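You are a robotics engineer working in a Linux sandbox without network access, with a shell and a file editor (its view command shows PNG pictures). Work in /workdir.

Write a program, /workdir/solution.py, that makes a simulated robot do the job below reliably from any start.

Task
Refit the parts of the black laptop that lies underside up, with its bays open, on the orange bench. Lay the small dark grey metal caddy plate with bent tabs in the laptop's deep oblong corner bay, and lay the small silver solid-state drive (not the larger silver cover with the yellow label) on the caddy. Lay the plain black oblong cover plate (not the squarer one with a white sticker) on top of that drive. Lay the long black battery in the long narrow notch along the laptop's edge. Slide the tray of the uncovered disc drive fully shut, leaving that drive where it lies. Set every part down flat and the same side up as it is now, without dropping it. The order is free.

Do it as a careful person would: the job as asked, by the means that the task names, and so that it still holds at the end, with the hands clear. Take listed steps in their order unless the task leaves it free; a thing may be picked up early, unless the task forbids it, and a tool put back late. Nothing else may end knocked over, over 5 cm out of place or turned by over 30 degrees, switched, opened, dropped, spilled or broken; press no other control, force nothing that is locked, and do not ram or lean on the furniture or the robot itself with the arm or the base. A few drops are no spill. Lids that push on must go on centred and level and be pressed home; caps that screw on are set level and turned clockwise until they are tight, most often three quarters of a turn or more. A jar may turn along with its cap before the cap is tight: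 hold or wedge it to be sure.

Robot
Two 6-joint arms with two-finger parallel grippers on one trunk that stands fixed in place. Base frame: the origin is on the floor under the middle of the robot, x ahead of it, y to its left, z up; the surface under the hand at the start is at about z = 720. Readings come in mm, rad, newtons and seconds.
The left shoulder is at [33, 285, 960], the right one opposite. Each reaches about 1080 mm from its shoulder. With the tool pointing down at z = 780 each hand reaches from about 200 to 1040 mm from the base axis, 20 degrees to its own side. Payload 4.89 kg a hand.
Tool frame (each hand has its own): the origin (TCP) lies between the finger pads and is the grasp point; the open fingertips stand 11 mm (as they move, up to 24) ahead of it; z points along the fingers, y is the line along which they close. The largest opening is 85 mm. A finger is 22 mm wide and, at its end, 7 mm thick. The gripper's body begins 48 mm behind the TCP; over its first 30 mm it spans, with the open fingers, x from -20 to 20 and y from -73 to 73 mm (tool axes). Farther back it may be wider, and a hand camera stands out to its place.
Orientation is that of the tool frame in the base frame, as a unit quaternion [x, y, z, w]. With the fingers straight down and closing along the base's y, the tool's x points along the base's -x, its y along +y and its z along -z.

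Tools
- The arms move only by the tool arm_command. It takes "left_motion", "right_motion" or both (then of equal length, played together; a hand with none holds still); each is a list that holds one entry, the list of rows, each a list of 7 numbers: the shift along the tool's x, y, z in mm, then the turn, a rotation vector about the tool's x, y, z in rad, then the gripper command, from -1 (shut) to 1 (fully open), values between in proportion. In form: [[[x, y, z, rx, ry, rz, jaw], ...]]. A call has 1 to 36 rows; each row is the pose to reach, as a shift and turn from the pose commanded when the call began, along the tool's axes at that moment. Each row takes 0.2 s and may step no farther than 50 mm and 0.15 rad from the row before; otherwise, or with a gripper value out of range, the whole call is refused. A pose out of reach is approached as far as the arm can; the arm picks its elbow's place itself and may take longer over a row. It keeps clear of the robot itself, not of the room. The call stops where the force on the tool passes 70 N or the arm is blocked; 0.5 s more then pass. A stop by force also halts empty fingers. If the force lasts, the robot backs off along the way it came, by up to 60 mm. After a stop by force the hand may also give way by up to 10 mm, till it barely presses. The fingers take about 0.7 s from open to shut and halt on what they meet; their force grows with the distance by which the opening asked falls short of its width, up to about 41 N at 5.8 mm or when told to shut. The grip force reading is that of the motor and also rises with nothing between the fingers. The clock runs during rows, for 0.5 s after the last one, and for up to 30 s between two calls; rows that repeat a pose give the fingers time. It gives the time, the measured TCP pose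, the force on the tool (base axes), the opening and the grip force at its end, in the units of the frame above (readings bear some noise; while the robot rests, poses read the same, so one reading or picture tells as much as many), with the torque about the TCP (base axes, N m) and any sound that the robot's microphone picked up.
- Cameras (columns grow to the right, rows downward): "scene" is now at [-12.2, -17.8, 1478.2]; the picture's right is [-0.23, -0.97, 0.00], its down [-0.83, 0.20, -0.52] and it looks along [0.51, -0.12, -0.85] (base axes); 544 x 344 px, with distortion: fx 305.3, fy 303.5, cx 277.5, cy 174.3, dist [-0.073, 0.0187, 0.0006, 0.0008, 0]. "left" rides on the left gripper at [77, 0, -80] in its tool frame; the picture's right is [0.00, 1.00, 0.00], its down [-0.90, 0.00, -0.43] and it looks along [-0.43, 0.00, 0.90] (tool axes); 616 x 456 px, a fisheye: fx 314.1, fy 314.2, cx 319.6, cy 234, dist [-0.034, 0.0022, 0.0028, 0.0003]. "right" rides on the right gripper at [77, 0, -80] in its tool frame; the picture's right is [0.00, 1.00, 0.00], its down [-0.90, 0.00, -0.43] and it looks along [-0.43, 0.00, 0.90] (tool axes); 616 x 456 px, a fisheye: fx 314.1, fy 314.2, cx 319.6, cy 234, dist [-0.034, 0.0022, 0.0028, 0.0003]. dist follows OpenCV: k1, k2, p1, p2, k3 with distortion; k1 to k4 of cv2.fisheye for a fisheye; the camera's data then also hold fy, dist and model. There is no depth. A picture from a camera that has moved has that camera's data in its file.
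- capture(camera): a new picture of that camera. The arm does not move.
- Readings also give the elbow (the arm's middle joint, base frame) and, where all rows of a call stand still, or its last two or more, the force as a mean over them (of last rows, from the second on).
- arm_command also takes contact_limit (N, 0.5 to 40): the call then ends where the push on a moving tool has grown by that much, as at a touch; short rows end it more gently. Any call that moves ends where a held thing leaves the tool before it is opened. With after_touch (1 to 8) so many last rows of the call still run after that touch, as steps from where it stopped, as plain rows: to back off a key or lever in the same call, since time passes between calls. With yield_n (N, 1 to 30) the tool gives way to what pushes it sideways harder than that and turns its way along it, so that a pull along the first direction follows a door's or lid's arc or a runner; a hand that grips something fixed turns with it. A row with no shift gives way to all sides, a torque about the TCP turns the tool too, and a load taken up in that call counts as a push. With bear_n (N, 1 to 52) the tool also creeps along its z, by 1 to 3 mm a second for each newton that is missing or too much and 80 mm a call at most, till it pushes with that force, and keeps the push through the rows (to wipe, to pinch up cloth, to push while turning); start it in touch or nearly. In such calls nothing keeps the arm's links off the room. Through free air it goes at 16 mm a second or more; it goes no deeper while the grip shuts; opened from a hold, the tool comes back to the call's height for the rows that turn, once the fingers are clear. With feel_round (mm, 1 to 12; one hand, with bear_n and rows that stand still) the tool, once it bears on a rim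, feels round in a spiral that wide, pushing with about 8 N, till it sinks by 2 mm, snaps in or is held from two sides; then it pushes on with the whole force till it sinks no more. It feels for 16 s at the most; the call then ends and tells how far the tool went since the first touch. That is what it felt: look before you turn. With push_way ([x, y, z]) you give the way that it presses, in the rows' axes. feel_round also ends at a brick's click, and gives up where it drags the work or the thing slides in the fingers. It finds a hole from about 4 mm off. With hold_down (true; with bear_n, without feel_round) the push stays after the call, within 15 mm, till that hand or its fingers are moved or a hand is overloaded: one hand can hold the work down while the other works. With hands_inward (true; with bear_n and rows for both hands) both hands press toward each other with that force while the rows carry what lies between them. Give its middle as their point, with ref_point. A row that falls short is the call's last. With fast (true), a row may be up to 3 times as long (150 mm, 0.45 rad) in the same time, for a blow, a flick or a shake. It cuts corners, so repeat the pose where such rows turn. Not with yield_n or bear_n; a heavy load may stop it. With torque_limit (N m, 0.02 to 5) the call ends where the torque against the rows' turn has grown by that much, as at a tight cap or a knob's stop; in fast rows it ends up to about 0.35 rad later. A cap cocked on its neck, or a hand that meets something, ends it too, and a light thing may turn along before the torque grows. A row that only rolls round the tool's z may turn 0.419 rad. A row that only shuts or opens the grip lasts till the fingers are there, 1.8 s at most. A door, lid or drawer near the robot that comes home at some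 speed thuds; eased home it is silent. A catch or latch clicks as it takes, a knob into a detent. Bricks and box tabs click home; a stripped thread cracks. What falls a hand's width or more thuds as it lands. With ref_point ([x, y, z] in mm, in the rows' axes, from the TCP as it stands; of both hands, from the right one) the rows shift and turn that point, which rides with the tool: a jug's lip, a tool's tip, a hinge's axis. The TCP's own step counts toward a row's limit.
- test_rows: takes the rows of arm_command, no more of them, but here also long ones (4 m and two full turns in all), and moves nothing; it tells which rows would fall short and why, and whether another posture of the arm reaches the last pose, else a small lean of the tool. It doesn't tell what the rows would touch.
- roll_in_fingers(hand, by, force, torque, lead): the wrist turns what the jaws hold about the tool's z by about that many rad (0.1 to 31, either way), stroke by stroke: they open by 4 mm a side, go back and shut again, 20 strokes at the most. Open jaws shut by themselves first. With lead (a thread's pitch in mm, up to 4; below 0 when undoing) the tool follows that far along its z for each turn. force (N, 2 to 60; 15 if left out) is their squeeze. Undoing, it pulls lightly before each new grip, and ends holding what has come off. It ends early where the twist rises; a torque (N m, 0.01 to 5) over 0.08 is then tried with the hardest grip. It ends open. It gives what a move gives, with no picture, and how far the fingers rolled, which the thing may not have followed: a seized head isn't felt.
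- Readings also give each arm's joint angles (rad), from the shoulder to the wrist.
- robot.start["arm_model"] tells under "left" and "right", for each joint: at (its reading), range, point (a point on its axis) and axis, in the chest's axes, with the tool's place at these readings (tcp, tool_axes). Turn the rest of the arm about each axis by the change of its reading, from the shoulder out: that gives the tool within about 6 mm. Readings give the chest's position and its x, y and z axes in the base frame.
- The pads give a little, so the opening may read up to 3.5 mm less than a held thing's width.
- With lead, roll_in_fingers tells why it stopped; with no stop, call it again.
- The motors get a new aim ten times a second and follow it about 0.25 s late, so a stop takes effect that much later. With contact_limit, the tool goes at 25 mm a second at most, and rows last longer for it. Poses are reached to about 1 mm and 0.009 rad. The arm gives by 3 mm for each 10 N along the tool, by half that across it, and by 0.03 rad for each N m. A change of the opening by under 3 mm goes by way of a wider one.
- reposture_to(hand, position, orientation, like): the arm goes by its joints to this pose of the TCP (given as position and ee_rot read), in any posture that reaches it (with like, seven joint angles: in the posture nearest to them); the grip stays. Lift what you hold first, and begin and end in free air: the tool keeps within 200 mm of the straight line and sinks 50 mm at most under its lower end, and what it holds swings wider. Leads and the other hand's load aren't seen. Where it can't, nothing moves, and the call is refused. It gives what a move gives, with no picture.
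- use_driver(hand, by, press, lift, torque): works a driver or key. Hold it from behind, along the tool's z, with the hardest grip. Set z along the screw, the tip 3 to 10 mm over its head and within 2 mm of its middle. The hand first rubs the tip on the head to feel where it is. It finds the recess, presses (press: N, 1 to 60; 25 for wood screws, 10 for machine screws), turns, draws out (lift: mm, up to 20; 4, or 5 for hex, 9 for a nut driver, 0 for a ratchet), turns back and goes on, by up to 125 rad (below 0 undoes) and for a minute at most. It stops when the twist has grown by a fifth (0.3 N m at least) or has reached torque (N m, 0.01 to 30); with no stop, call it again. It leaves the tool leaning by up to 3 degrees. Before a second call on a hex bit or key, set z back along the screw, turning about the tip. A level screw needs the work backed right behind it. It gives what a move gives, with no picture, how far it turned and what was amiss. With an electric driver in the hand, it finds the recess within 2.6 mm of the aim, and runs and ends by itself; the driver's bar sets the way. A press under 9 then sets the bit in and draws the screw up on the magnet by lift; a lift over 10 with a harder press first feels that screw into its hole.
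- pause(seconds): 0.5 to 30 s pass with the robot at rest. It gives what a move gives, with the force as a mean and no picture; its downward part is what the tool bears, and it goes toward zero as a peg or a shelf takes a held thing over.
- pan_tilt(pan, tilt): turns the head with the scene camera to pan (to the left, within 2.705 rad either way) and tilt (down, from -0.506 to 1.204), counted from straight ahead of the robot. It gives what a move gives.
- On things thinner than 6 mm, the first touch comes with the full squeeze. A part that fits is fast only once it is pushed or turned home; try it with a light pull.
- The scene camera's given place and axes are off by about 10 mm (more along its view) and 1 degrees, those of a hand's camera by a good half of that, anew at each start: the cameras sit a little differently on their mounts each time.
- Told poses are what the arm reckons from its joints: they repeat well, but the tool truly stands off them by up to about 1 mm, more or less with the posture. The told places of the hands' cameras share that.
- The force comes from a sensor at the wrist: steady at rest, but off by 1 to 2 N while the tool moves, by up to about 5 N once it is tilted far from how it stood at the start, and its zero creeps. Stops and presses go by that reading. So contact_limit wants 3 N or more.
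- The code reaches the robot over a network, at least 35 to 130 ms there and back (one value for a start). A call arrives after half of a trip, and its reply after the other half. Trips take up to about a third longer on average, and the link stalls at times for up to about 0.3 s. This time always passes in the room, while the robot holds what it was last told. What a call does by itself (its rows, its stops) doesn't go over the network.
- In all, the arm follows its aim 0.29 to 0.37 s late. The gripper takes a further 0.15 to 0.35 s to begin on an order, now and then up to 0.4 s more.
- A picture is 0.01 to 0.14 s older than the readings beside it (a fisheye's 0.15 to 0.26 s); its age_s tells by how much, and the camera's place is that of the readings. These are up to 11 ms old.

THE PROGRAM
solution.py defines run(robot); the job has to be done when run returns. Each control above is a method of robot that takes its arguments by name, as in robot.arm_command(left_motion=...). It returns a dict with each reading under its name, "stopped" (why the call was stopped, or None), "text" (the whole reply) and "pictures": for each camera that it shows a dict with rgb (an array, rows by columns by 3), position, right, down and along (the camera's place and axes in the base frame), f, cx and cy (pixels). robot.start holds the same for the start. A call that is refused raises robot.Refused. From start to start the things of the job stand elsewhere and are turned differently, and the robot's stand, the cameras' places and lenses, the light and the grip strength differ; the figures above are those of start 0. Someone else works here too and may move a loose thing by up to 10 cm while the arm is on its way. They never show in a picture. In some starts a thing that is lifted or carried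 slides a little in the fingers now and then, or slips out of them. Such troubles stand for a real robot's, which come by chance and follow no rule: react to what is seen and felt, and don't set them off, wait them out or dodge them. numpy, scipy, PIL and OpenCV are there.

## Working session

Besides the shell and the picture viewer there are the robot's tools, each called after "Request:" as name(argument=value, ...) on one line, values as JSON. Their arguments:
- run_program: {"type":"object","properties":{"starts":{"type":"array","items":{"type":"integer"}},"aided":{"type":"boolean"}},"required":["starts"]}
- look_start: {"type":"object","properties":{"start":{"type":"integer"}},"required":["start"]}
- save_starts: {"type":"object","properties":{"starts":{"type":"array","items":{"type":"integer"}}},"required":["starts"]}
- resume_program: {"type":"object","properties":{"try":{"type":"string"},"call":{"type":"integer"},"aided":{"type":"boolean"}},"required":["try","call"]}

Start 0 reads:
time_s: 0.0
left_position: [528.3, 189.5, 1048.4]
left_ee_rot: [0.0, 1.0, -0.002, 0.0]
left_force: [0.0, 0.0, 0.0]
left_moment: [0.0, 0.0, 0.0]
left_opening: 85.1
left_gripper_force: 0.0
left_joint angles: [0.195, 0.056, 0.0, 1.758, 1.813, 1.567, 0.195]
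left_elbow: [82.2, 409.1, 1384.0]
right_position: [569.0, -178.4, 981.8]
right_ee_rot: [0.0, 1.0, 0.0, 0.0]
right_force: [0.0, 0.0, 0.0]
right_moment: [0.0, 0.0, 0.0]
right_opening: 85.1
right_gripper_force: 0.0
right_joint angles: [0.202, 0.204, 0.0, 1.766, 1.969, 1.569, 0.202]
right_elbow: [142.9, -396.2, 1376.0]
chest position: [-0.0, 0.0, 960.0]
chest axes: [[1.0, -0.0002, 0.0], [0.0002, 1.0, 0.0], [0.0, 0.0, 1.0]]
head pan, tilt: [-0.236, 1.025]
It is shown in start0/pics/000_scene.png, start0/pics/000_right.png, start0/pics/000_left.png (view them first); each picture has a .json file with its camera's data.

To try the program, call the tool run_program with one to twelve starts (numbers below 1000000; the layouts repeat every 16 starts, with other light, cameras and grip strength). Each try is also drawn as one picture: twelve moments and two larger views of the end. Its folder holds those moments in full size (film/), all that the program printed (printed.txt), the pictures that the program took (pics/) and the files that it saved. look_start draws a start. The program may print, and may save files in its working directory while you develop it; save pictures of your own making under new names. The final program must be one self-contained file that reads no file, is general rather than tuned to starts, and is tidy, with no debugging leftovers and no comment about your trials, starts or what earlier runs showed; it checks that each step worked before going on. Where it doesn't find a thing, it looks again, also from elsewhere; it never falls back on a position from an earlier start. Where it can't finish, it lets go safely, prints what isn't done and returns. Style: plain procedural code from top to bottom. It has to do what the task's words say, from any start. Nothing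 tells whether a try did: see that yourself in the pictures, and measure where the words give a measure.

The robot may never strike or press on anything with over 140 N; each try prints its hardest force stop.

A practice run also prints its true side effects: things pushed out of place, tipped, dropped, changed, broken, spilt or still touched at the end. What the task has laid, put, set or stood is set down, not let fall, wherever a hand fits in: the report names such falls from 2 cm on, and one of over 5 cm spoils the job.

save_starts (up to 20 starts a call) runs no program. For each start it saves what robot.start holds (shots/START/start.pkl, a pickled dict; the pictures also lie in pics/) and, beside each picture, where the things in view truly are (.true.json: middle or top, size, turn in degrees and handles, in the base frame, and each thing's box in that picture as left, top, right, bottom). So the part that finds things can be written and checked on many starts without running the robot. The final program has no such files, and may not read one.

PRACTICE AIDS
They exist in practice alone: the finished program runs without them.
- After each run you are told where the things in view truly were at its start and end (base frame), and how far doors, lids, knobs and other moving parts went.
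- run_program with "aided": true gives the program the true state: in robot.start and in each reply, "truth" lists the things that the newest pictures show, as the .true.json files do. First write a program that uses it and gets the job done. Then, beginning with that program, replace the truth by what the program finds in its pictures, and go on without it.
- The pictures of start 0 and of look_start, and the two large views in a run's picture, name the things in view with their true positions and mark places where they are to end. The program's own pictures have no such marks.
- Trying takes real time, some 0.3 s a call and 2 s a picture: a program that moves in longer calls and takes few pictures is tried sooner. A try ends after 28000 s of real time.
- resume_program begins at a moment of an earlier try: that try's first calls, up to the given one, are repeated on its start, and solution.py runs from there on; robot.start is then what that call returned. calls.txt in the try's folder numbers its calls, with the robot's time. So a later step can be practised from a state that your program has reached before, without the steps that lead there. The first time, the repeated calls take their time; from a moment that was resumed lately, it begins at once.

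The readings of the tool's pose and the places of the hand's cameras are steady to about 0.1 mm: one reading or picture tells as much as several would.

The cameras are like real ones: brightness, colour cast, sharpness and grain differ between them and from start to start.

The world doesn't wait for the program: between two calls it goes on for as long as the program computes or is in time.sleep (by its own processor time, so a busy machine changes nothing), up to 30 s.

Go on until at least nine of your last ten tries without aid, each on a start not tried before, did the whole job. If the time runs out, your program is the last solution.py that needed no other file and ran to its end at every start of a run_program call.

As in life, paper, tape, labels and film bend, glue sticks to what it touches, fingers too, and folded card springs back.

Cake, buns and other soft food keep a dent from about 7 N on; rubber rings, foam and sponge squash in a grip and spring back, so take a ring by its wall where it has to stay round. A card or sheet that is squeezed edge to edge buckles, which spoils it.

```bash
cd /workdir; ls -laR . | head -50; cat start0/pics/*.json; nproc; free -g; python3 -V; pip list 2>/dev/null
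```

```text
.:
total 16
drwxr-xr-x  4 agent agent 4096 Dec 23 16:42 .
drwxr-xr-x 22 root  root  4096 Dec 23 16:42 ..
drwxr-xr-x  2 agent agent 4096 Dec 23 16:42 pics
drwxr-xr-x  3 agent agent 4096 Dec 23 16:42 start0

./pics:
total 8
drwxr-xr-x 2 agent agent 4096 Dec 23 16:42 .
drwxr-xr-x 4 agent agent 4096 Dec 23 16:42 ..

./start0:
total 12
drwxr-xr-x 3 agent agent 4096 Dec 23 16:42 .
drwxr-xr-x 4 agent agent 4096 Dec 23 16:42 ..
drwxr-xr-x 2 agent agent 4096 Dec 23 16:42 pics

./start0/pics:
total 1192
drwxr-xr-x 2 agent agent   4096 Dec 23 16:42 .
drwxr-xr-x 3 agent agent   4096 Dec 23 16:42 ..
-rw-r--r-- 1 agent agent    266 Jan  1  1970 000_left.json
-rw-r--r-- 1 agent agent 434072 Jan  1  1970 000_left.png
-rw-r--r-- 1 agent agent    266 Jan  1  1970 000_right.json
-rw-r--r-- 1 agent agent 469001 Jan  1  1970 000_right.png
-rw-r--r-- 1 agent agent    274 Jan  1  1970 000_scene.json
-rw-r--r-- 1 agent agent 294830 Jan  1  1970 000_scene.png
{"position": [451.6, 190.1, 1127.6], "right": [-0.0004, 1.0, -0.004], "down": [0.9028, 0.002, 0.4302], "along": [0.4302, -0.0034, -0.9028], "f": 314.1, "cx": 319.6, "cy": 234.0, "fy": 314.2, "dist": [-0.034, 0.0022, 0.0028, 0.0003], "model": "fisheye", "age_s": 0.2}{"position": [493.3, -178.0, 1061.1], "right": [-0.0006, 1.0, 0.0], "down": [0.9028, 0.0005, 0.4303], "along": [0.4303, 0.0004, -0.9027], "f": 314.1, "cx": 319.6, "cy": 234.0, "fy": 314.2, "dist": [-0.034, 0.0022, 0.0028, 0.0003], "model": "fisheye", "age_s": 0.216}{"position": [-12.2, -17.8, 1478.2], "right": [-0.2339, -0.9723, 0.0], "down": [-0.8306, 0.1998, -0.5197], "along": [0.5053, -0.1216, -0.8543], "f": 305.3, "cx": 277.5, "cy": 174.3, "fy": 303.5, "dist": [-0.073, 0.0187, 0.0006, 0.0008, 0], "model": "radial", "age_s": 0.088}2
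               total        used        free      shared  buff/cache   available
Mem:               3           0           3           0           0           3
Swap:              0           0           0
Python 3.13.15
```

View /workdir/start0/pics/000_scene.png

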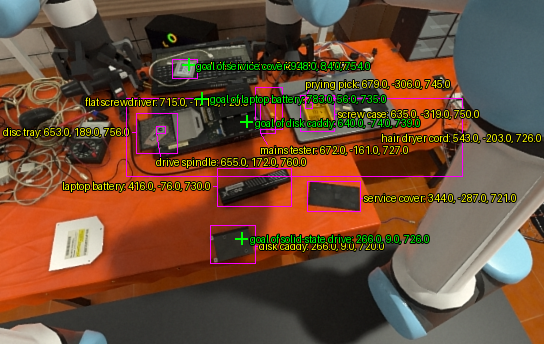

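View /workdir/start0/pics/000_right.png

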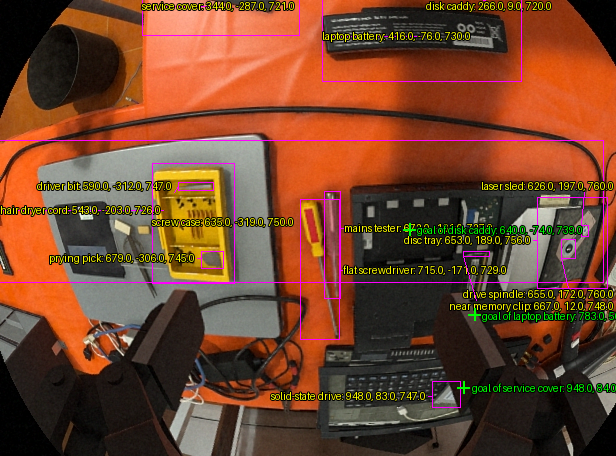

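View /workdir/start0/pics/000_left.png

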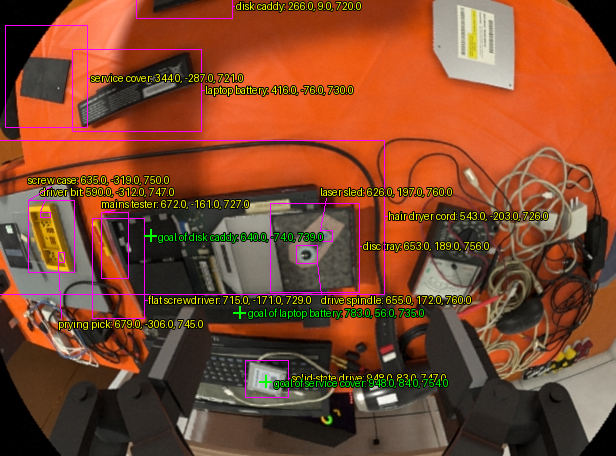

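Request:
save_starts(starts=[0,1,2,3,4,5,6,7,8,9,10,11,12,13,14,15])

```text
shots/0: start.pkl, pics/000_scene.true.json, pics/000_right.true.json, pics/000_left.true.json
shots/1: start.pkl, pics/000_scene.true.json, pics/000_right.true.json, pics/000_left.true.json
shots/2: start.pkl, pics/000_scene.true.json, pics/000_right.true.json, pics/000_left.true.json
shots/3: start.pkl, pics/000_scene.true.json, pics/000_right.true.json, pics/000_left.true.json
shots/4: start.pkl, pics/000_scene.true.json, pics/000_right.true.json, pics/000_left.true.json
shots/5: start.pkl, pics/000_scene.true.json, pics/000_right.true.json, pics/000_left.true.json
shots/6: start.pkl, pics/000_scene.true.json, pics/000_right.true.json, pics/000_left.true.json
shots/7: start.pkl, pics/000_scene.true.json, pics/000_right.true.json, pics/000_left.true.json
shots/8: start.pkl, pics/000_scene.true.json, pics/000_right.true.json, pics/000_left.true.json
shots/9: start.pkl, pics/000_scene.true.json, pics/000_right.true.json, pics/000_left.true.json
shots/10: start.pkl, pics/000_scene.true.json, pics/000_right.true.json, pics/000_left.true.json
shots/11: start.pkl, pics/000_scene.true.json, pics/000_right.true.json, pics/000_left.true.json
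shots/12: start.pkl, pics/000_scene.true.json, pics/000_right.true.json, pics/000_left.true.json
shots/13: start.pkl, pics/000_scene.true.json, pics/000_right.true.json, pics/000_left.true.json
shots/14: start.pkl, pics/000_scene.true.json, pics/000_right.true.json, pics/000_left.true.json
shots/15: start.pkl, pics/000_scene.true.json, pics/000_right.true.json, pics/000_left.true.json
```

```bash
cd /workdir; python3 -c "
import numpy, scipy, PIL, cv2
print(numpy.__version__, scipy.__version__, PIL.__version__, cv2.__version__)"; python3 -c "import matplotlib" ; python3 -c "import sklearn"; python3 -c "import torch"; python3 -c "import numba"; which gcc cc g++ clang; ls -R shots | head -40
```

```text
2.3.5 1.16.1 12.3.0 4.12.0
shots:
0
1
10
11
12
13
14
15
2
3
4
5
6
7
8
9

shots/0:
pics
start.pkl

shots/0/pics:
000_left.json
000_left.png
000_left.true.json
000_right.json
000_right.png
000_right.true.json
000_scene.json
000_scene.png
000_scene.true.json

shots/1:
pics
start.pkl

shots/1/pics:
000_left.json
000_left.pngTraceback (most recent call last):
  File "<string>", line 1, in <module>
    import matplotlib
ModuleNotFoundError: No module named 'matplotlib'
Traceback (most recent call last):
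  File "<string>", line 1, in <module>
    import sklearn
ModuleNotFoundError: No module named 'sklearn'
Traceback (most recent call last):
  File "<string>", line 1, in <module>
    import torch
ModuleNotFoundError: No module named 'torch'
Traceback (most recent call last):
  File "<string>", line 1, in <module>
    import numba
ModuleNotFoundError: No module named 'numba'
which: no gcc in (/usr/local/sbin:/usr/local/bin:/usr/sbin:/usr/bin:/sbin:/bin)
which: no cc in (/usr/local/sbin:/usr/local/bin:/usr/sbin:/usr/bin:/sbin:/bin)
which: no g++ in (/usr/local/sbin:/usr/local/bin:/usr/sbin:/usr/bin:/sbin:/bin)
which: no clang in (/usr/local/sbin:/usr/local/bin:/usr/sbin:/usr/bin:/sbin:/bin)
```

```bash
cd /workdir; cat shots/0/pics/000_scene.true.json | python3 -m json.tool --compact; echo; cat shots/0/pics/000_left.true.json; echo; python3 -c "
import pickle
s=pickle.load(open('shots/0/start.pkl','rb'))
for k,v in s.items():
    if k=='pictures':
        for c,p in v.items(): print(c,{a:(b.shape if hasattr(b,'shape') and a=='rgb' else b) for a,b in p.items()})
    else: print(k,repr(v))
"
```

```text
{"time_s":0.0,"things":[{"name":"disk caddy","centre":[266.0,9.0,720.0],"size":[74.0,94.0,6.0],"yaw":3.0,"tilt":4,"foot_top_z":[715.0,726.0],"box":[210,225,255,263]},{"name":"laptop disk bay","top":[640.0,-74.0,739.0],"size":[112.0,77.0],"yaw":-85.0},{"name":"solid-state drive","centre":[948.0,83.0,747.0],"size":[70.0,100.0,7.0],"yaw":-103.0,"tilt":6,"foot_top_z":[738.0,757.0],"box":[172,59,197,78]},{"name":"laptop battery","centre":[416.0,-76.0,730.0],"size":[204.0,48.0,20.0],"yaw":98.0,"tilt":0,"foot_top_z":[720.0,740.0],"box":[217,168,291,206]},{"name":"laptop battery bay","top":[783.0,56.0,735.0],"size":[208.0,50.0],"yaw":-85.0},{"name":"service cover","centre":[344.0,-287.0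,721.0],"size":[76.0,144.0,3.0],"yaw":160.0,"tilt":0,"foot_top_z":[720.0,723.0],"box":[307,181,360,211]},{"name":"disc tray","centre":[653.0,189.0,756.0],"moves":"slides","axis":[-0.09,1.0,0.0],"now":60.0,"shut_open":[0.0,95.0],"box":[136,113,177,153]},{"name":"hair dryer cord","centre":[543.0,-203.0,726.0],"corners":[[747.0,289.0,724.0],[544.0,244.0,723.0],[585.0,-817.0,772.0],[585.0,-817.0,772.0]],"top_z":772.0,"box":[126,98,462,176]},{"name":"flat screwdriver","centre":[715.0,-171.0,729.0],"size":[208.0,18.0,18.0],"yaw":11.0,"tilt":0,"foot_top_z":[720.0,738.0],"box":[255,87,282,129]},{"name":"mains tester","centre":[672.0,-161.0,727.0],"size":[141.0,16.0,16.0],"yaw":5.0,"tilt":1,"foot_top_z":[719.0,736.0],"box":[260,102,275,133]},{"name":"driver bit","centre":[590.0,-312.0,747.0],"size":[40.0,7.0,7.0],"yaw":-87.0,"tilt":0,"foot_top_z":[744.0,751.0]},{"name":"screw case","centre":[635.0,-319.0,750.0],"size":[78.0,134.0,18.0],"yaw":-91.0,"tilt":0,"foot_top_z":[741.0,759.0],"box":[300,95,334,131]},{"name":"prying pick","centre":[679.0,-306.0,745.0],"size":[25.0,22.0,1.0],"yaw":-91.0,"tilt":0,"foot_top_z":[744.0,745.0],"box":[305,102,312,108]},{"name":"laser sled","centre":[626.0,197.0,760.0],"moves":"slides","axis":[0.74,-0.67,0.0],"now":0.0,"shut_open":[0.0,16.0]},{"name":"drive spindle","centre":[655.0,172.0,760.0],"moves":"turns","axis":[0.0,0.0,1.0],"pivot":[655.0,172.0,760.0],"now":-0.0,"shut_open":[0.0,360.0],"box":[156,126,165,133]},{"name":"near memory clip","centre":[667.0,12.0,748.0],"moves":"turns","axis":[0.0,0.0,-1.0],"pivot":[665.0,33.0,747.0],"now":0.0,"shut_open":[0.0,4.0]}]}

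{"time_s": 0.0, "things": [{"name": "disk caddy", "centre": [266.0, 9.0, 720.0], "size": [74.0, 94.0, 6.0], "yaw": 3.0, "tilt": 4, "foot_top_z": [715.0, 726.0], "box": [136, -50, 232, 18]}, {"name": "laptop disk bay", "top": [640.0, -74.0, 739.0], "size": [112.0, 77.0], "yaw": -85.0}, {"name": "solid-state drive", "centre": [948.0, 83.0, 747.0], "size": [70.0, 100.0, 7.0], "yaw": -103.0, "tilt": 6, "foot_top_z": [738.0, 757.0], "box": [245, 360, 288, 397]}, {"name": "laptop battery", "centre": [416.0, -76.0, 730.0], "size": [204.0, 48.0, 20.0], "yaw": 98.0, "tilt": 0, "foot_top_z": [720.0, 740.0], "box": [72, 49, 201, 131]}, {"name": "laptop battery bay", "top": [783.0, 56.0, 735.0], "size": [208.0, 50.0], "yaw": -85.0}, {"name": "service cover", "centre": [344.0, -287.0, 721.0], "size": [76.0, 144.0, 3.0], "yaw": 160.0, "tilt": 0, "foot_top_z": [720.0, 723.0], "box": [5, 25, 87, 127]}, {"name": "disc tray", "centre": [653.0, 189.0, 756.0], "moves": "slides", "axis": [-0.09, 1.0, 0.0], "now": 60.0, "shut_open": [0.0, 95.0], "box": [270, 203, 359, 292]}, {"name": "hair dryer cord", "centre": [543.0, -203.0, 726.0], "corners": [[747.0, 289.0, 724.0], [544.0, 244.0, 723.0], [585.0, -817.0, 772.0], [585.0, -817.0, 772.0]], "top_z": 772.0, "box": [-24, 140, 384, 294]}, {"name": "flat screwdriver", "centre": [715.0, -171.0, 729.0], "size": [208.0, 18.0, 18.0], "yaw": 11.0, "tilt": 0, "foot_top_z": [720.0, 738.0], "box": [92, 218, 144, 318]}, {"name": "mains tester", "centre": [672.0, -161.0, 727.0], "size": [141.0, 16.0, 16.0], "yaw": 5.0, "tilt": 1, "foot_top_z": [719.0, 736.0], "box": [101, 212, 128, 278]}, {"name": "driver bit", "centre": [590.0, -312.0, 747.0], "size": [40.0, 7.0, 7.0], "yaw": -87.0, "tilt": 0, "foot_top_z": [744.0, 751.0], "box": [40, 212, 50, 217]}, {"name":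 "screw case", "centre": [635.0, -319.0, 750.0], "size": [78.0, 134.0, 18.0], "yaw": -91.0, "tilt": 0, "foot_top_z": [741.0, 759.0], "box": [28, 200, 74, 272]}, {"name": "prying pick", "centre": [679.0, -306.0, 745.0], "size": [25.0, 22.0, 1.0], "yaw": -91.0, "tilt": 0, "foot_top_z": [744.0, 745.0], "box": [58, 252, 64, 262]}, {"name": "laser sled", "centre": [626.0, 197.0, 760.0], "moves": "slides", "axis": [0.74, -0.67, 0.0], "now": 0.0, "shut_open": [0.0, 16.0], "box": [320, 230, 332, 241]}, {"name": "drive spindle", "centre": [655.0, 172.0, 760.0], "moves": "turns", "axis": [0.0, 0.0, 1.0], "pivot": [655.0, 172.0, 760.0], "now": -0.0, "shut_open": [0.0, 360.0], "box": [296, 245, 317, 263]}, {"name": "near memory clip", "centre": [667.0, 12.0, 748.0], "moves": "turns", "axis": [0.0, 0.0, -1.0], "pivot": [665.0, 33.0, 747.0], "now": 0.0, "shut_open": [0.0, 4.0]}]}
stopped None
text 'time_s: 0.0\nleft_position: [528.3, 189.5, 1048.4]\nleft_ee_rot: [0.0, 1.0, -0.002, 0.0]\nleft_force: [0.0, 0.0, 0.0]\nleft_moment: [0.0, 0.0, 0.0]\nleft_opening: 85.1\nleft_gripper_force: 0.0\nleft_joint angles: [0.195, 0.056, 0.0, 1.758, 1.813, 1.567, 0.195]\nleft_elbow: [82.2, 409.1, 1384.0]\nright_position: [569.0, -178.4, 981.8]\nright_ee_rot: [0.0, 1.0, 0.0, 0.0]\nright_force: [0.0, 0.0, 0.0]\nright_moment: [0.0, 0.0, 0.0]\nright_opening: 85.1\nright_gripper_force: 0.0\nright_joint angles: [0.202, 0.204, 0.0, 1.766, 1.969, 1.569, 0.202]\nright_elbow: [142.9, -396.2, 1376.0]\nchest position: [-0.0, 0.0, 960.0]\nchest axes: [[1.0, -0.0002, 0.0], [0.0002, 1.0, 0.0], [0.0, 0.0, 1.0]]\nhead pan, tilt: [-0.236, 1.025]'
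time_s 0.0
left_position [528.3, 189.5, 1048.4]
left_ee_rot [0.0, 1.0, -0.002, 0.0]
left_force [0.0, 0.0, 0.0]
left_moment [0.0, 0.0, 0.0]
left_opening 85.1
left_gripper_force 0.0
left_joint angles [0.195, 0.056, 0.0, 1.758, 1.813, 1.567, 0.195]
left_elbow [82.2, 409.1, 1384.0]
right_position [569.0, -178.4, 981.8]
right_ee_rot [0.0, 1.0, 0.0, 0.0]
right_force [0.0, 0.0, 0.0]
right_moment [0.0, 0.0, 0.0]
right_opening 85.1
right_gripper_force 0.0
right_joint angles [0.202, 0.204, 0.0, 1.766, 1.969, 1.569, 0.202]
right_elbow [142.9, -396.2, 1376.0]
chest position [-0.0, 0.0, 960.0]
chest axes [[1.0, -0.0002, 0.0], [0.0002, 1.0, 0.0], [0.0, 0.0, 1.0]]
head pan, tilt [-0.236, 1.025]
scene {'position': array([ -12.2,  -17.8, 1478.2]), 'right': array([-0.2339, -0.9723,  0.    ]), 'down': array([-0.8306,  0.1998, -0.5197]), 'along': array([ 0.5053, -0.1216, -0.8543]), 'f': 305.3, 'cx': 277.5, 'cy': 174.3, 'fy': 303.5, 'dist': array([-0.073 ,  0.0187,  0.0006,  0.0008,  0.    ]), 'model': 'radial', 'age_s': 0.088, 'rgb': (344, 544, 3)}
right {'position': array([ 493.3, -178. , 1061.1]), 'right': array([-6.e-04,  1.e+00,  0.e+00]), 'down': array([9.028e-01, 5.000e-04, 4.303e-01]), 'along': array([ 4.303e-01,  4.000e-04, -9.027e-01]), 'f': 314.1, 'cx': 319.6, 'cy': 234.0, 'fy': 314.2, 'dist': array([-0.034 ,  0.0022,  0.0028,  0.0003]), 'model': 'fisheye', 'age_s': 0.216, 'rgb': (456, 616, 3)}
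left {'position': array([ 451.6,  190.1, 1127.6]), 'right': array([-4.e-04,  1.e+00, -4.e-03]), 'down': array([0.9028, 0.002 , 0.4302]), 'along': array([ 0.4302, -0.0034, -0.9028]), 'f': 314.1, 'cx': 319.6, 'cy': 234.0, 'fy': 314.2, 'dist': array([-0.034 ,  0.0022,  0.0028,  0.0003]), 'model': 'fisheye', 'age_s': 0.2, 'rgb': (456, 616, 3)}
arm_model {'left': {'at': [0.19548, 0.05498, 0.0, 1.75737, 1.81287, 1.56748, 0.19548], 'range': [[-2.96706, 2.96706], [-1.65806, 1.95477], [0.0, 0.0], [0.03491, 2.86234], [-1.15192, 4.76475], [-2.96706, 2.96706], [-3.05433, 3.05433]], 'point': [[60.0, 420.0, 0.0], [33.2, 284.6, 0.0], [33.2, 284.6, 0.0], [81.6, 408.6, 424.4], [454.9, 334.6, 330.6], [430.3, 210.1, 330.6], [528.3, 190.3, 230.6]], 'axis': [[0.0, 0.0, -1.0], [0.1943, 0.9809, 0.0], [0.0, 0.0, 0.0], [0.1943, 0.9809, 0.0], [-0.1943, -0.9809, 0.0], [0.9809, -0.1943, 0.0004], [0.0002, 0.0033, 1.0]], 'slides': [False, False, False, False, False, False, False], 'tcp': [528.3, 189.8, 88.6], 'tool_axes': [[-1.0, 0.0001, 0.0002], [0.0001, 1.0, -0.0033], [-0.0002, -0.0033, -1.0]]}, 'right': {'at': [0.20263, 0.20403, 0.0, 1.7654, 1.96925, 1.56992, 0.20228], 'range': [[-2.96706, 2.96706], [-1.65806, 1.95477], [0.0, 0.0], [0.03491, 2.86234], [-1.15192, 4.76475], [-2.96706, 2.96706], [-3.05433, 3.05433]], 'point': [[60.0, -420.0, 0.0], [32.2, -284.8, 0.0], [32.2, -284.8, 0.0], [143.0, -395.8, 416.2], [496.8, -323.1, 264.0], [471.3, -198.7, 264.0], [569.2, -178.5, 164.0]], 'axis': [[0.0, 0.0, 1.0], [-0.2012, 0.9795, 0.0], [0.0, 0.0, 0.0], [-0.2012, 0.9795, 0.0], [0.2012, -0.9795, 0.0], [-0.9795, -0.2012, 0.0002], [-0.0004, 0.0008, -1.0]], 'slides': [False, False, False, False, False, False, False], 'tcp': [569.1, -178.4, 21.9], 'tool_axes': [[-1.0, -0.0003, 0.0004], [-0.0003, 1.0, 0.0008],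 [-0.0004, 0.0008, -1.0]]}}
```

```bash
cd /workdir; mkdir -p v; python3 -c "
import cv2,numpy as np
for g in range(2):
    ims=[cv2.imread(f'shots/{i}/pics/000_scene.png') for i in range(g*8,g*8+8)]
    print([i.shape for i in ims])
    for k,im in enumerate(ims): cv2.putText(im,str(g*8+k),(5,20),0,0.7,(0,255,0),2)
    ims=[cv2.resize(i,(544,344)) for i in ims]+[np.zeros((344,544,3),np.uint8)]
    cv2.imwrite(f'v/m{g}.png',np.vstack([np.hstack(ims[r*3:r*3+3]) for r in range(3)]))
"
```

```text
[(344, 544, 3), (344, 544, 3), (344, 544, 3), (344, 544, 3), (344, 544, 3), (344, 544, 3), (344, 544, 3), (344, 544, 3)]
[(344, 544, 3), (344, 544, 3), (344, 544, 3), (344, 544, 3), (344, 544, 3), (344, 544, 3), (344, 544, 3), (344, 544, 3)]
```

View /workdir/v/m0.png

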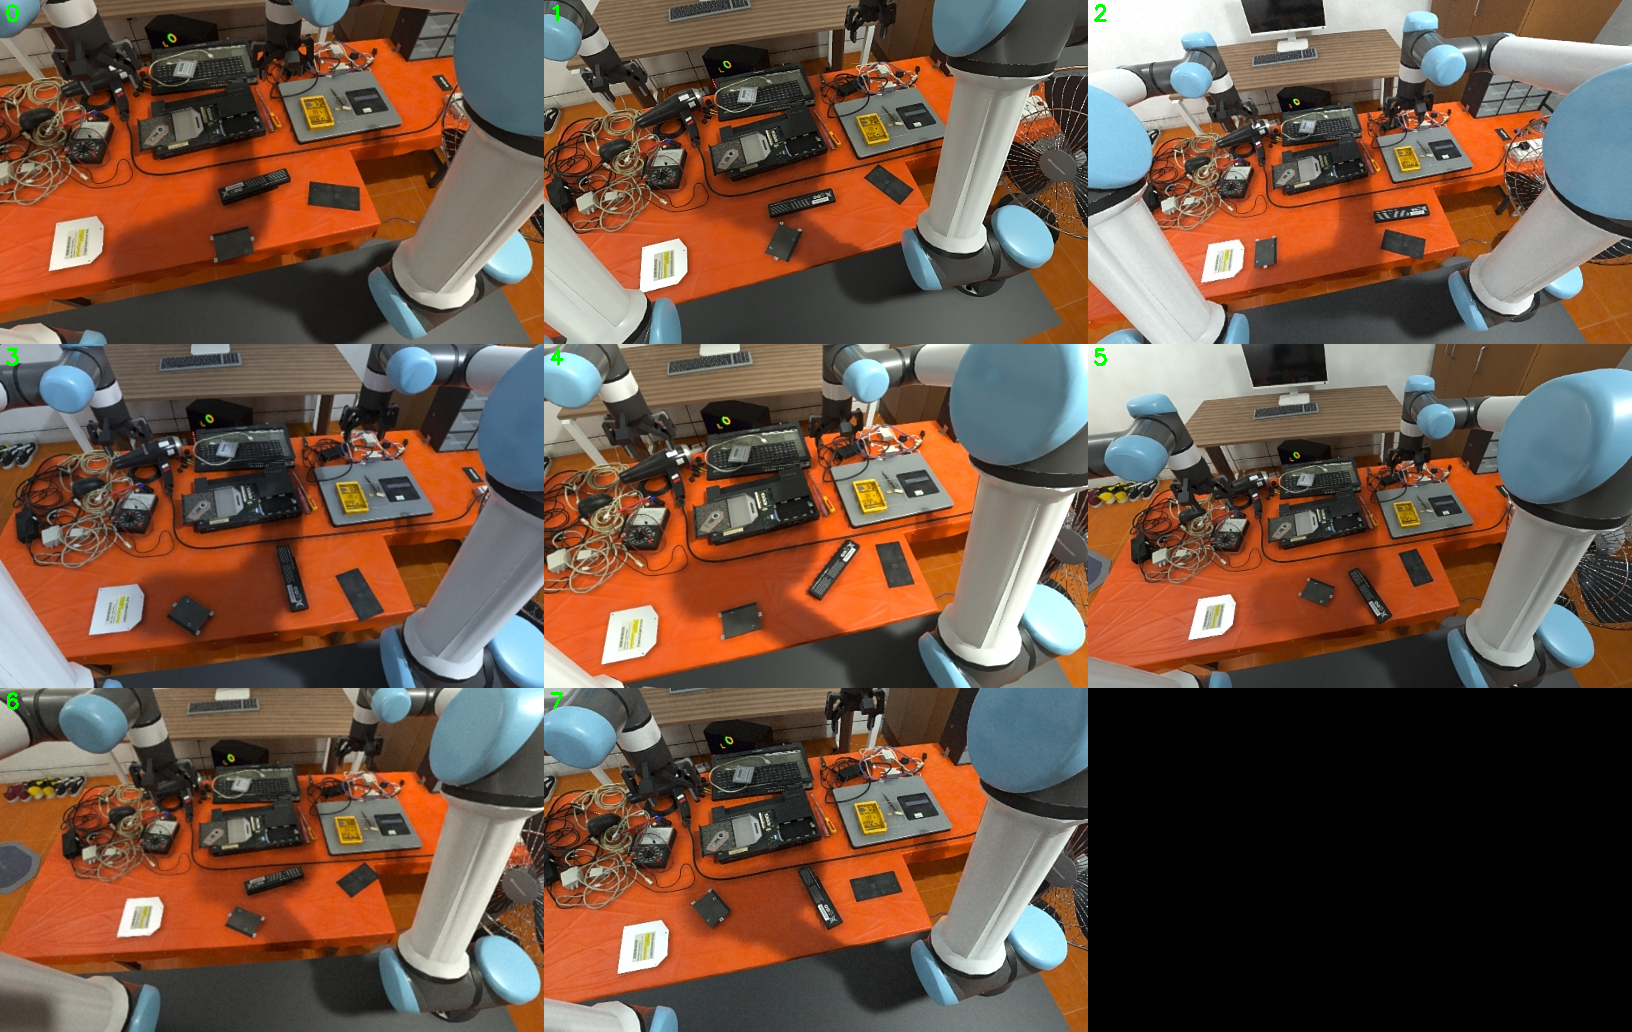

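View /workdir/v/m1.png

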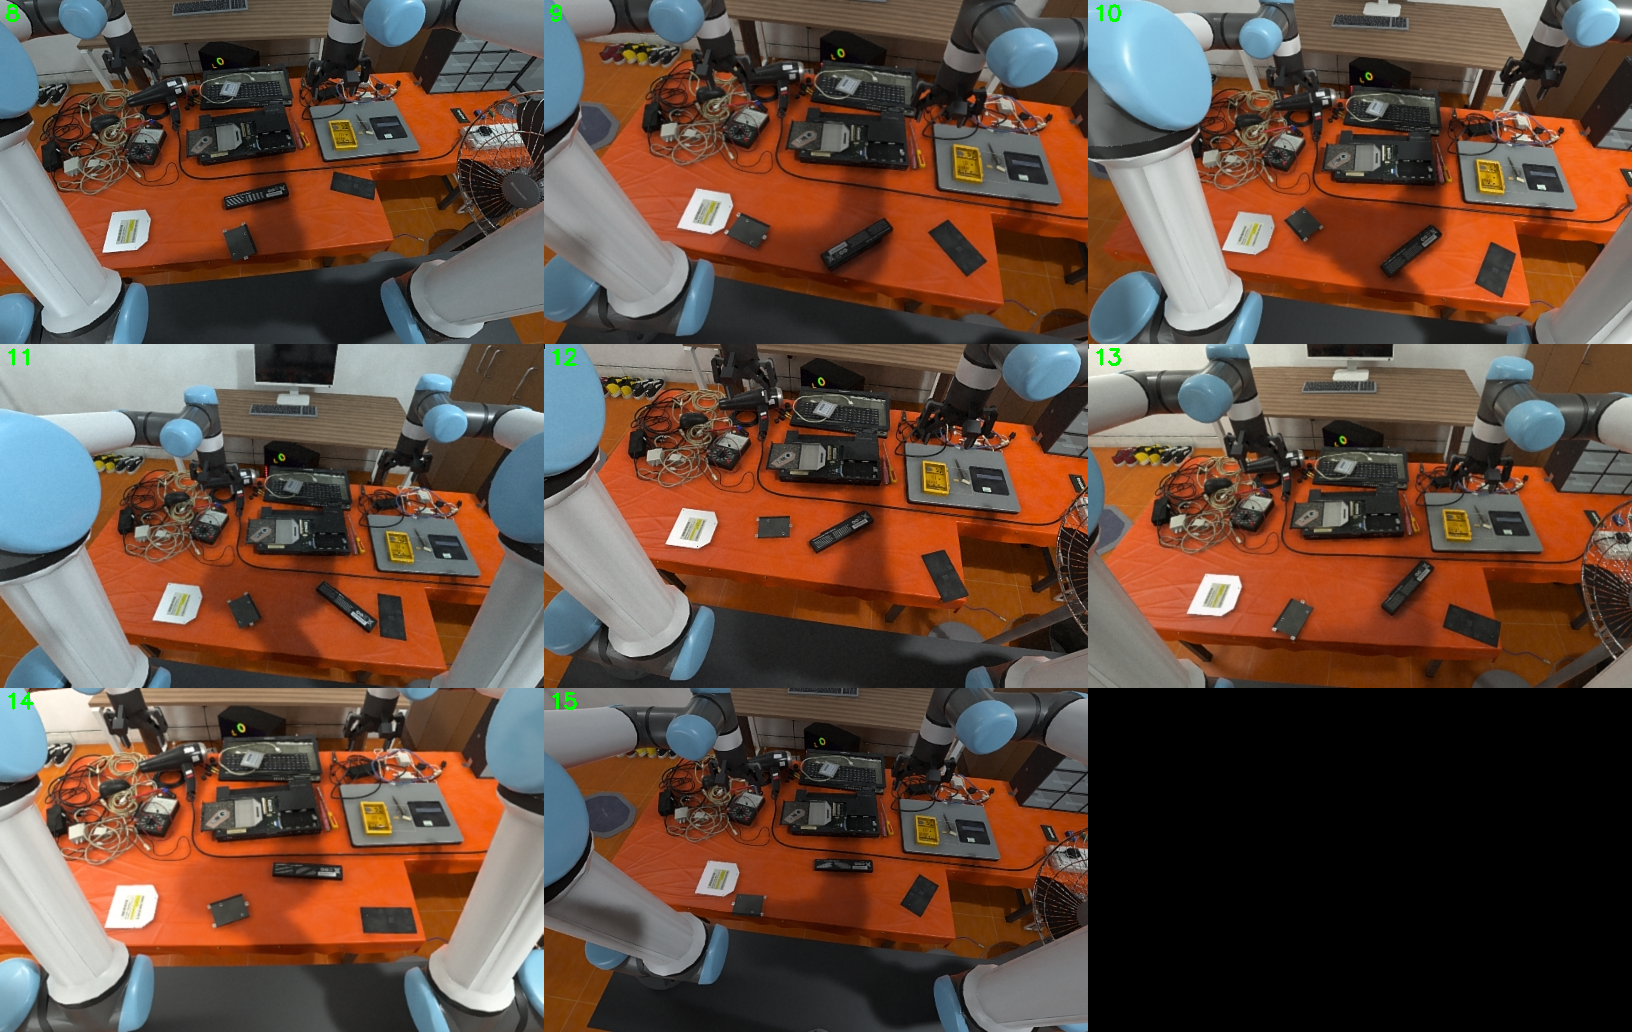

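```bash
cd /workdir; cat > tr.py <<'E'
import json,pickle,sys
def truth(i):
    d={}
    for c in ('scene','left','right'):
        for t in json.load(open(f'shots/{i}/pics/000_{c}.true.json'))['things']:
            d.setdefault(t['name'],t)
    return d
if __name__=='__main__':
  names=set()
  for n in ['disk caddy','solid-state drive','service cover','laptop battery','laptop disk bay','laptop battery bay','disc tray']:
    print(n)
    for i in range(16):
        d=truth(i); names|=set(d)
        t=d.get(n)
        print('  ',i,t and ' '.join(str(t[k]) for k in ('centre','top','size','yaw','tilt','foot_top_z','axis','now') if k in t))
  print(names)
  for i in range(16):
    s=pickle.load(open(f'shots/{i}/start.pkl','rb'))
    print(i,s['left_position'],s['right_position'],s['chest position'],s['head pan, tilt'],s['pictures']['scene']['position'],round(s['pictures']['scene']['f']),round(s['pictures']['left']['f']))
E
python3 tr.py
```

```text
disk caddy
   0 [266.0, 9.0, 720.0] [74.0, 94.0, 6.0] 3.0 4 [715.0, 726.0]
   1 [274.0, 15.0, 723.0] [74.0, 94.0, 6.0] -127.0 0 [720.0, 725.0]
   2 [350.0, 262.0, 723.0] [74.0, 94.0, 6.0] -89.0 0 [720.0, 725.0]
   3 [311.0, 162.0, 723.0] [74.0, 94.0, 6.0] 142.0 0 [720.0, 725.0]
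   4 [276.0, 124.0, 723.0] [74.0, 94.0, 6.0] 5.0 0 [720.0, 725.0]
   5 [375.0, 67.0, 723.0] [74.0, 94.0, 6.0] -32.0 0 [720.0, 725.0]
   6 [311.0, 77.0, 723.0] [74.0, 94.0, 6.0] 152.0 0 [720.0, 725.0]
   7 [375.0, 216.0, 723.0] [74.0, 94.0, 6.0] -58.0 0 [720.0, 725.0]
   8 [280.0, 64.0, 723.0] [74.0, 94.0, 6.0] -73.0 0 [720.0, 725.0]
   9 [316.0, 269.0, 723.0] [74.0, 94.0, 6.0] -15.0 0 [720.0, 725.0]
   10 [403.0, 255.0, 723.0] [74.0, 94.0, 6.0] 141.0 0 [720.0, 725.0]
   11 [351.0, 143.0, 723.0] [74.0, 94.0, 6.0] -55.0 0 [720.0, 725.0]
   12 [441.0, 214.0, 723.0] [74.0, 94.0, 6.0] 11.0 0 [720.0, 725.0]
   13 [346.0, 213.0, 723.0] [74.0, 94.0, 6.0] 70.0 0 [720.0, 725.0]
   14 [335.0, 131.0, 723.0] [74.0, 94.0, 6.0] 20.0 0 [720.0, 725.0]
   15 [268.0, 274.0, 720.0] [74.0, 94.0, 6.0] -177.0 4 [715.0, 726.0]
solid-state drive
   0 [948.0, 83.0, 747.0] [70.0, 100.0, 7.0] -103.0 6 [738.0, 757.0]
   1 [898.0, 33.0, 747.0] [70.0, 100.0, 7.0] -103.0 6 [738.0, 757.0]
   2 [948.0, 83.0, 747.0] [70.0, 100.0, 7.0] -103.0 6 [738.0, 757.0]
   3 [948.0, 33.0, 747.0] [70.0, 100.0, 7.0] -103.0 6 [738.0, 757.0]
   4 [898.0, 83.0, 747.0] [70.0, 100.0, 7.0] -103.0 6 [738.0, 757.0]
   5 [948.0, 83.0, 747.0] [70.0, 100.0, 7.0] -103.0 6 [738.0, 757.0]
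   6 [948.0, 83.0, 747.0] [70.0, 100.0, 7.0] -103.0 6 [738.0, 757.0]
   7 [898.0, 83.0, 747.0] [70.0, 100.0, 7.0] -103.0 6 [738.0, 757.0]
   8 [948.0, 83.0, 747.0] [70.0, 100.0, 7.0] -103.0 6 [738.0, 757.0]
   9 [948.0, 83.0, 747.0] [70.0, 100.0, 7.0] -103.0 6 [738.0, 757.0]
   10 [948.0, 83.0, 747.0] [70.0, 100.0, 7.0] -103.0 6 [738.0, 757.0]
   11 [948.0, 33.0, 747.0] [70.0, 100.0, 7.0] -103.0 6 [738.0, 757.0]
   12 [998.0, 133.0, 747.0] [70.0, 100.0, 7.0] -103.0 6 [738.0, 757.0]
   13 [998.0, 133.0, 747.0] [70.0, 100.0, 7.0] -103.0 6 [738.0, 757.0]
   14 [948.0, 83.0, 747.0] [70.0, 100.0, 7.0] -103.0 6 [738.0, 757.0]
   15 [948.0, 83.0, 747.0] [70.0, 100.0, 7.0] -103.0 6 [738.0, 757.0]
service cover
   0 [344.0, -287.0, 721.0] [76.0, 144.0, 3.0] 160.0 0 [720.0, 723.0]
   1 [375.0, -348.0, 721.0] [76.0, 144.0, 3.0] -60.0 0 [720.0, 723.0]
   2 [286.0, -199.0, 721.0] [76.0, 144.0, 3.0] 152.0 0 [720.0, 723.0]
   3 [309.0, -298.0, 721.0] [76.0, 144.0, 3.0] 102.0 0 [720.0, 723.0]
   4 [345.0, -319.0, 721.0] [76.0, 144.0, 3.0] 86.0 0 [720.0, 723.0]
   5 [406.0, -286.0, 721.0] [76.0, 144.0, 3.0] 96.0 0 [720.0, 723.0]
   6 [434.0, -315.0, 721.0] [76.0, 144.0, 3.0] -149.0 0 [720.0, 723.0]
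   7 [347.0, -267.0, 721.0] [76.0, 144.0, 3.0] 1.0 0 [720.0, 723.0]
   8 [436.0, -313.0, 721.0] [76.0, 144.0, 3.0] 158.0 0 [720.0, 723.0]
   9 [369.0, -281.0, 721.0] [76.0, 144.0, 3.0] 132.0 0 [720.0, 723.0]
   10 [331.0, -308.0, 721.0] [76.0, 144.0, 3.0] 65.0 0 [720.0, 723.0]
   11 [381.0, -306.0, 721.0] [76.0, 144.0, 3.0] 86.0 0 [720.0, 723.0]
   12 [355.0, -281.0, 721.0] [76.0, 144.0, 3.0] 112.0 0 [720.0, 723.0]
   13 [350.0, -269.0, 721.0] [76.0, 144.0, 3.0] -21.0 0 [720.0, 723.0]
   14 [297.0, -296.0, 721.0] [76.0, 144.0, 3.0] 178.0 0 [720.0, 723.0]
   15 [375.0, -284.0, 721.0] [76.0, 144.0, 3.0] -121.0 0 [720.0, 723.0]
laptop battery
   0 [416.0, -76.0, 730.0] [204.0, 48.0, 20.0] 98.0 0 [720.0, 740.0]
   1 [380.0, -63.0, 730.0] [204.0, 48.0, 20.0] -90.0 0 [720.0, 740.0]
   2 [399.0, -225.0, 730.0] [204.0, 48.0, 20.0] -93.0 0 [720.0, 740.0]
   3 [382.0, -120.0, 730.0] [204.0, 48.0, 20.0] -176.0 0 [720.0, 740.0]
   4 [366.0, -146.0, 730.0] [204.0, 48.0, 20.0] -49.0 0 [720.0, 740.0]
   5 [334.0, -99.0, 730.0] [204.0, 48.0, 20.0] -159.0 0 [720.0, 740.0]
   6 [448.0, -27.0, 730.0] [204.0, 48.0, 20.0] 104.0 0 [720.0, 740.0]
   7 [346.0, -93.0, 730.0] [204.0, 48.0, 20.0] -166.0 0 [720.0, 740.0]
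   8 [426.0, 7.0, 730.0] [204.0, 48.0, 20.0] -81.0 0 [720.0, 740.0]
   9 [329.0, -24.0, 730.0] [204.0, 48.0, 20.0] 132.0 0 [720.0, 740.0]
   10 [355.0, -72.0, 730.0] [204.0, 48.0, 20.0] -45.0 0 [720.0, 740.0]
   11 [399.0, -166.0, 730.0] [204.0, 48.0, 20.0] -129.0 0 [720.0, 740.0]
   12 [452.0, 13.0, 730.0] [204.0, 48.0, 20.0] -50.0 0 [720.0, 740.0]
   13 [457.0, -101.0, 730.0] [204.0, 48.0, 20.0] -40.0 0 [720.0, 740.0]
   14 [453.0, -89.0, 730.0] [204.0, 48.0, 20.0] -95.0 0 [720.0, 740.0]
   15 [454.0, -20.0, 730.0] [204.0, 48.0, 20.0] -85.0 0 [720.0, 740.0]
laptop disk bay
   0 [640.0, -74.0, 739.0] [112.0, 77.0] -85.0
   1 [590.0, -124.0, 739.0] [112.0, 77.0] -85.0
   2 [640.0, -74.0, 739.0] [112.0, 77.0] -85.0
   3 [640.0, -124.0, 739.0] [112.0, 77.0] -85.0
   4 [590.0, -74.0, 739.0] [112.0, 77.0] -85.0
   5 [640.0, -74.0, 739.0] [112.0, 77.0] -85.0
   6 [640.0, -74.0, 739.0] [112.0, 77.0] -85.0
   7 [590.0, -74.0, 739.0] [112.0, 77.0] -85.0
   8 [640.0, -74.0, 739.0] [112.0, 77.0] -85.0
   9 [640.0, -74.0, 739.0] [112.0, 77.0] -85.0
   10 [640.0, -74.0, 739.0] [112.0, 77.0] -85.0
   11 [640.0, -124.0, 739.0] [112.0, 77.0] -85.0
   12 [690.0, -24.0, 739.0] [112.0, 77.0] -85.0
   13 [690.0, -24.0, 739.0] [112.0, 77.0] -85.0
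   14 [640.0, -74.0, 739.0] [112.0, 77.0] -85.0
   15 [640.0, -74.0, 739.0] [112.0, 77.0] -85.0
laptop battery bay
   0 [783.0, 56.0, 735.0] [208.0, 50.0] -85.0
   1 [733.0, 6.0, 735.0] [208.0, 50.0] -85.0
   2 [783.0, 56.0, 735.0] [208.0, 50.0] -85.0
   3 [783.0, 6.0, 735.0] [208.0, 50.0] -85.0
   4 [733.0, 56.0, 735.0] [208.0, 50.0] -85.0
   5 [783.0, 56.0, 735.0] [208.0, 50.0] -85.0
   6 [783.0, 56.0, 735.0] [208.0, 50.0] -85.0
   7 [733.0, 56.0, 735.0] [208.0, 50.0] -85.0
   8 [783.0, 56.0, 735.0] [208.0, 50.0] -85.0
   9 [783.0, 56.0, 735.0] [208.0, 50.0] -85.0
   10 [783.0, 56.0, 735.0] [208.0, 50.0] -85.0
   11 [783.0, 6.0, 735.0] [208.0, 50.0] -85.0
   12 [833.0, 106.0, 735.0] [208.0, 50.0] -85.0
   13 [833.0, 106.0, 735.0] [208.0, 50.0] -85.0
   14 [783.0, 56.0, 735.0] [208.0, 50.0] -85.0
   15 [783.0, 56.0, 735.0] [208.0, 50.0] -85.0
disc tray
   0 [653.0, 189.0, 756.0] [-0.09, 1.0, 0.0] 60.0
   1 [603.0, 139.0, 756.0] [-0.09, 1.0, 0.0] 60.0
   2 [653.0, 189.0, 756.0] [-0.09, 1.0, 0.0] 60.0
   3 [653.0, 139.0, 756.0] [-0.09, 1.0, 0.0] 60.0
   4 [603.0, 189.0, 756.0] [-0.09, 1.0, 0.0] 60.0
   5 [653.0, 189.0, 756.0] [-0.09, 1.0, 0.0] 60.0
   6 [653.0, 189.0, 756.0] [-0.09, 1.0, 0.0] 60.0
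   7 [603.0, 189.0, 756.0] [-0.09, 1.0, 0.0] 60.0
   8 [653.0, 189.0, 756.0] [-0.09, 1.0, 0.0] 60.0
   9 [653.0, 189.0, 756.0] [-0.09, 1.0, 0.0] 60.0
   10 [653.0, 189.0, 756.0] [-0.09, 1.0, 0.0] 60.0
   11 [653.0, 139.0, 756.0] [-0.09, 1.0, 0.0] 60.0
   12 [703.0, 239.0, 756.0] [-0.09, 1.0, 0.0] 60.0
   13 [703.0, 239.0, 756.0] [-0.09, 1.0, 0.0] 60.0
   14 [653.0, 189.0, 756.0] [-0.09, 1.0, 0.0] 60.0
   15 [653.0, 189.0, 756.0] [-0.09, 1.0, 0.0] 60.0
{'rosin lump', 'clear case lid', 'laser sled', 'red heat switch', 'range dial', 'network plug', 'eraser', 'red meter plug', 'buzzer', 'service cover', 'tweezer arm', 'prying pick', 'near memory clip', 'silver laptop lid', 'laptop disk bay', 'jack socket', 'short usb lead', 'flat screwdriver', 'hair dryer cord', 'driver bit', 'solder coil', 'drive spindle', 'laptop battery', 'zero knob', 'multimeter', 'test lead', 'white blower switch', 'barrel plug', 'mains tester', 'laptop battery bay', 'disk caddy', 'solid-state drive', 'screw case', 'microphone plug', 'black meter plug', 'tweezers', 'test probe', 'disc drive', 'disc tray'}
0 [528.3, 189.5, 1048.4] [569.0, -178.4, 981.8] [-0.0, 0.0, 960.0] [-0.236, 1.025] [ -12.2  -17.8 1478.2] 305 314
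1 [726.8, 351.9, 971.7] [715.2, -366.6, 1028.2] [-0.2, 0.0, 960.0] [-0.281, 0.991] [ -10.5  -21.7 1480.8] 277 314
2 [703.5, 281.1, 986.4] [555.1, -255.6, 1027.8] [0.1, -0.0, 960.0] [-0.208, 0.899] [  -2.8  -17.5 1488.3] 240 314
3 [673.6, 282.0, 983.8] [625.1, -344.3, 1006.7] [-0.0, 0.1, 959.8] [-0.141, 0.899] [  -1.8  -12.  1488.4] 300 314
4 [631.9, 258.1, 1017.7] [634.7, -207.9, 952.1] [0.0, -0.1, 959.9] [-0.239, 0.925] [  -5.3  -19.8 1486.1] 294 314
5 [548.0, 310.0, 1012.8] [636.1, -287.5, 978.7] [-0.0, -0.0, 959.8] [-0.194, 0.85] [ 6.0000e-01 -1.6900e+01  1.4926e+03] 240 314
6 [516.2, 219.8, 1059.9] [723.8, -313.1, 982.4] [-0.1, -0.1, 960.2] [-0.086, 0.96] [  -5.5   -6.8 1483.3] 261 314
7 [519.9, 209.6, 1022.0] [653.8, -247.8, 1051.5] [0.1, -0.0, 960.0] [-0.229, 1.0] [ -10.3  -17.7 1480.1] 289 314
8 [720.6, 323.0, 984.9] [519.7, -210.0, 1041.8] [-0.1, -0.1, 960.2] [-0.108, 0.967] [  -6.2   -8.7 1482.7] 268 314
9 [571.1, 353.2, 988.6] [538.3, -157.2, 995.7] [0.2, 0.0, 959.9] [0.182, 0.935] [  -4.8   14.9 1485.2] 306 314
10 [679.2, 305.3, 976.9] [684.4, -319.8, 1047.9] [-0.1, -0.1, 960.0] [0.129, 0.899] [  -1.7   10.9 1488.3] 294 314
11 [608.8, 253.0, 987.4] [695.4, -298.7, 1011.3] [0.1, -0.1, 960.0] [0.119, 0.803] [   4.3   10.8 1496.7] 270 314
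12 [611.8, 279.2, 1046.1] [526.8, -192.6, 1037.2] [-0.0, 0.1, 960.0] [0.14, 0.974] [  -7.    11.1 1482.1] 298 314
13 [607.9, 297.7, 1030.1] [570.8, -236.2, 1012.4] [0.1, 0.0, 960.0] [0.037, 0.813] [   4.3    3.3 1495.8] 298 314
14 [691.0, 347.2, 1004.9] [678.5, -248.8, 989.7] [0.1, 0.1, 959.9] [-0.035, 0.977] [  -6.6   -2.7 1481.9] 306 314
15 [517.1, 299.4, 986.1] [529.8, -181.0, 1036.2] [-0.1, 0.1, 960.2] [0.113, 1.016] [  -9.9    8.7 1478.8] 255 314
```

```bash
cd /workdir; cat > lib0.py <<'E'
import numpy as np, cv2, pickle, math
from scipy.spatial.transform import Rotation as Rot
DOWN = np.diag([-1.0, 1.0, -1.0])
S = {}
def rz(a): return Rot.from_euler('z', a, degrees=True).as_matrix()
def ry(a): return Rot.from_euler('y', a, degrees=True).as_matrix()
def rx(a): return Rot.from_euler('x', a, degrees=True).as_matrix()
def init(robot):
    S['robot']=robot; S['r']=robot.start
    for h in ('left','right'):
        S[h]=dict(p=np.array(robot.start[h+'_position'],float),R=Rot.from_quat(robot.start[h+'_ee_rot']).as_matrix(),g=min(1,robot.start[h+'_opening']/42.5-1))
def meas(h):
    r=S['r']; return np.array(r[h+'_position'],float),Rot.from_quat(r[h+'_ee_rot']).as_matrix()
def move(h,p=None,R=None,g=None,step=45,turn=0.14,hold=0,**kw):
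    c=S[h]
    p=c['p'] if p is None else np.array(p,float); R=c['R'] if R is None else R; g=c['g'] if g is None else g
    while True:
        d=c['R'].T@(p-c['p']); w=Rot.from_matrix(c['R'].T@R).as_rotvec()
        n=max(1,int(math.ceil(max(np.linalg.norm(d)/step,np.linalg.norm(w)/turn))))
        m=min(n,36-hold)
        rows=[[*(d*k/n),*(w*k/n),g] for k in range(1,m+1)]
        rows=[[float(x) for x in r] for r in rows]
        if m==n: rows+= [rows[-1]]*hold
        r=S['robot'].arm_command(**{h+'_motion':[rows]},**kw); S['r']=r
        c['p']=c['p']+c['R']@d*m/n; c['R']=c['R']@Rot.from_rotvec(w*m/n).as_matrix(); c['g']=g
        if r['stopped']:
            c['p'],c['R']=meas(h); print('stopped',r['stopped']); return r
        if m==n: return r
def snap(cam,name):
    r=S['robot'].capture(camera=cam)
    pic=r['pictures'][cam]
    pickle.dump(dict(pic=pic,truth=r.get('truth'),r={k:v for k,v in S['r'].items() if k not in('pictures','truth','arm_model')}),open(name+'.pkl','wb'))
    return pic
def T(name,r=None):
    for t in (r or S['robot'].start)['truth']:
        if t['name']==name: return t
def campose(target,dist,yaw=0,pitch=0):
    """tool pose so that the camera is dist from target looking at it; pitch 0 = camera straight down"""
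    R=rz(yaw)@ry(25.5-pitch)@DOWN
    al=R@np.array([-0.4305,0,0.9026])
    cam=np.array(target)-al*dist
    return cam-R@np.array([77,0,-80.]),R
E
cat lib0.py > solution.py; cat >> solution.py <<'E'
def run(robot):
    init(robot)
    print(type(robot.start['truth']), str(robot.start['truth'])[:300])
    print([m for m in dir(robot) if not m.startswith('_')])
    r=move('left',[450,420,1050])
    print(r['text']); print(r.keys(), list(r['pictures']))
    for nm,t,d,yaw,pitch in [('lap',[690,30,745],330,0,0),('bay',[640,-74,745],190,0,0),('bay2',[640,-74,745],190,0,40),('bay3',[640,-74,745],190,70,40),('bbay',[783,56,745],200,0,10),('tray',[653,170,755],200,0,10),('ssd',[948,83,750],200,0,25),('bat',[416,-76,730],200,0,0),('cov',[344,-287,720],200,0,0),('cad',[266,9,720],200,30,0)]:
        p,R=campose(t,d,yaw,pitch)
        r=move('right',p,R,hold=2)
        print(nm,p.round(1),r['right_position'],r['time_s'],r['right_joint angles'])
        snap('right',nm)
E
```

```text
(no output)
```

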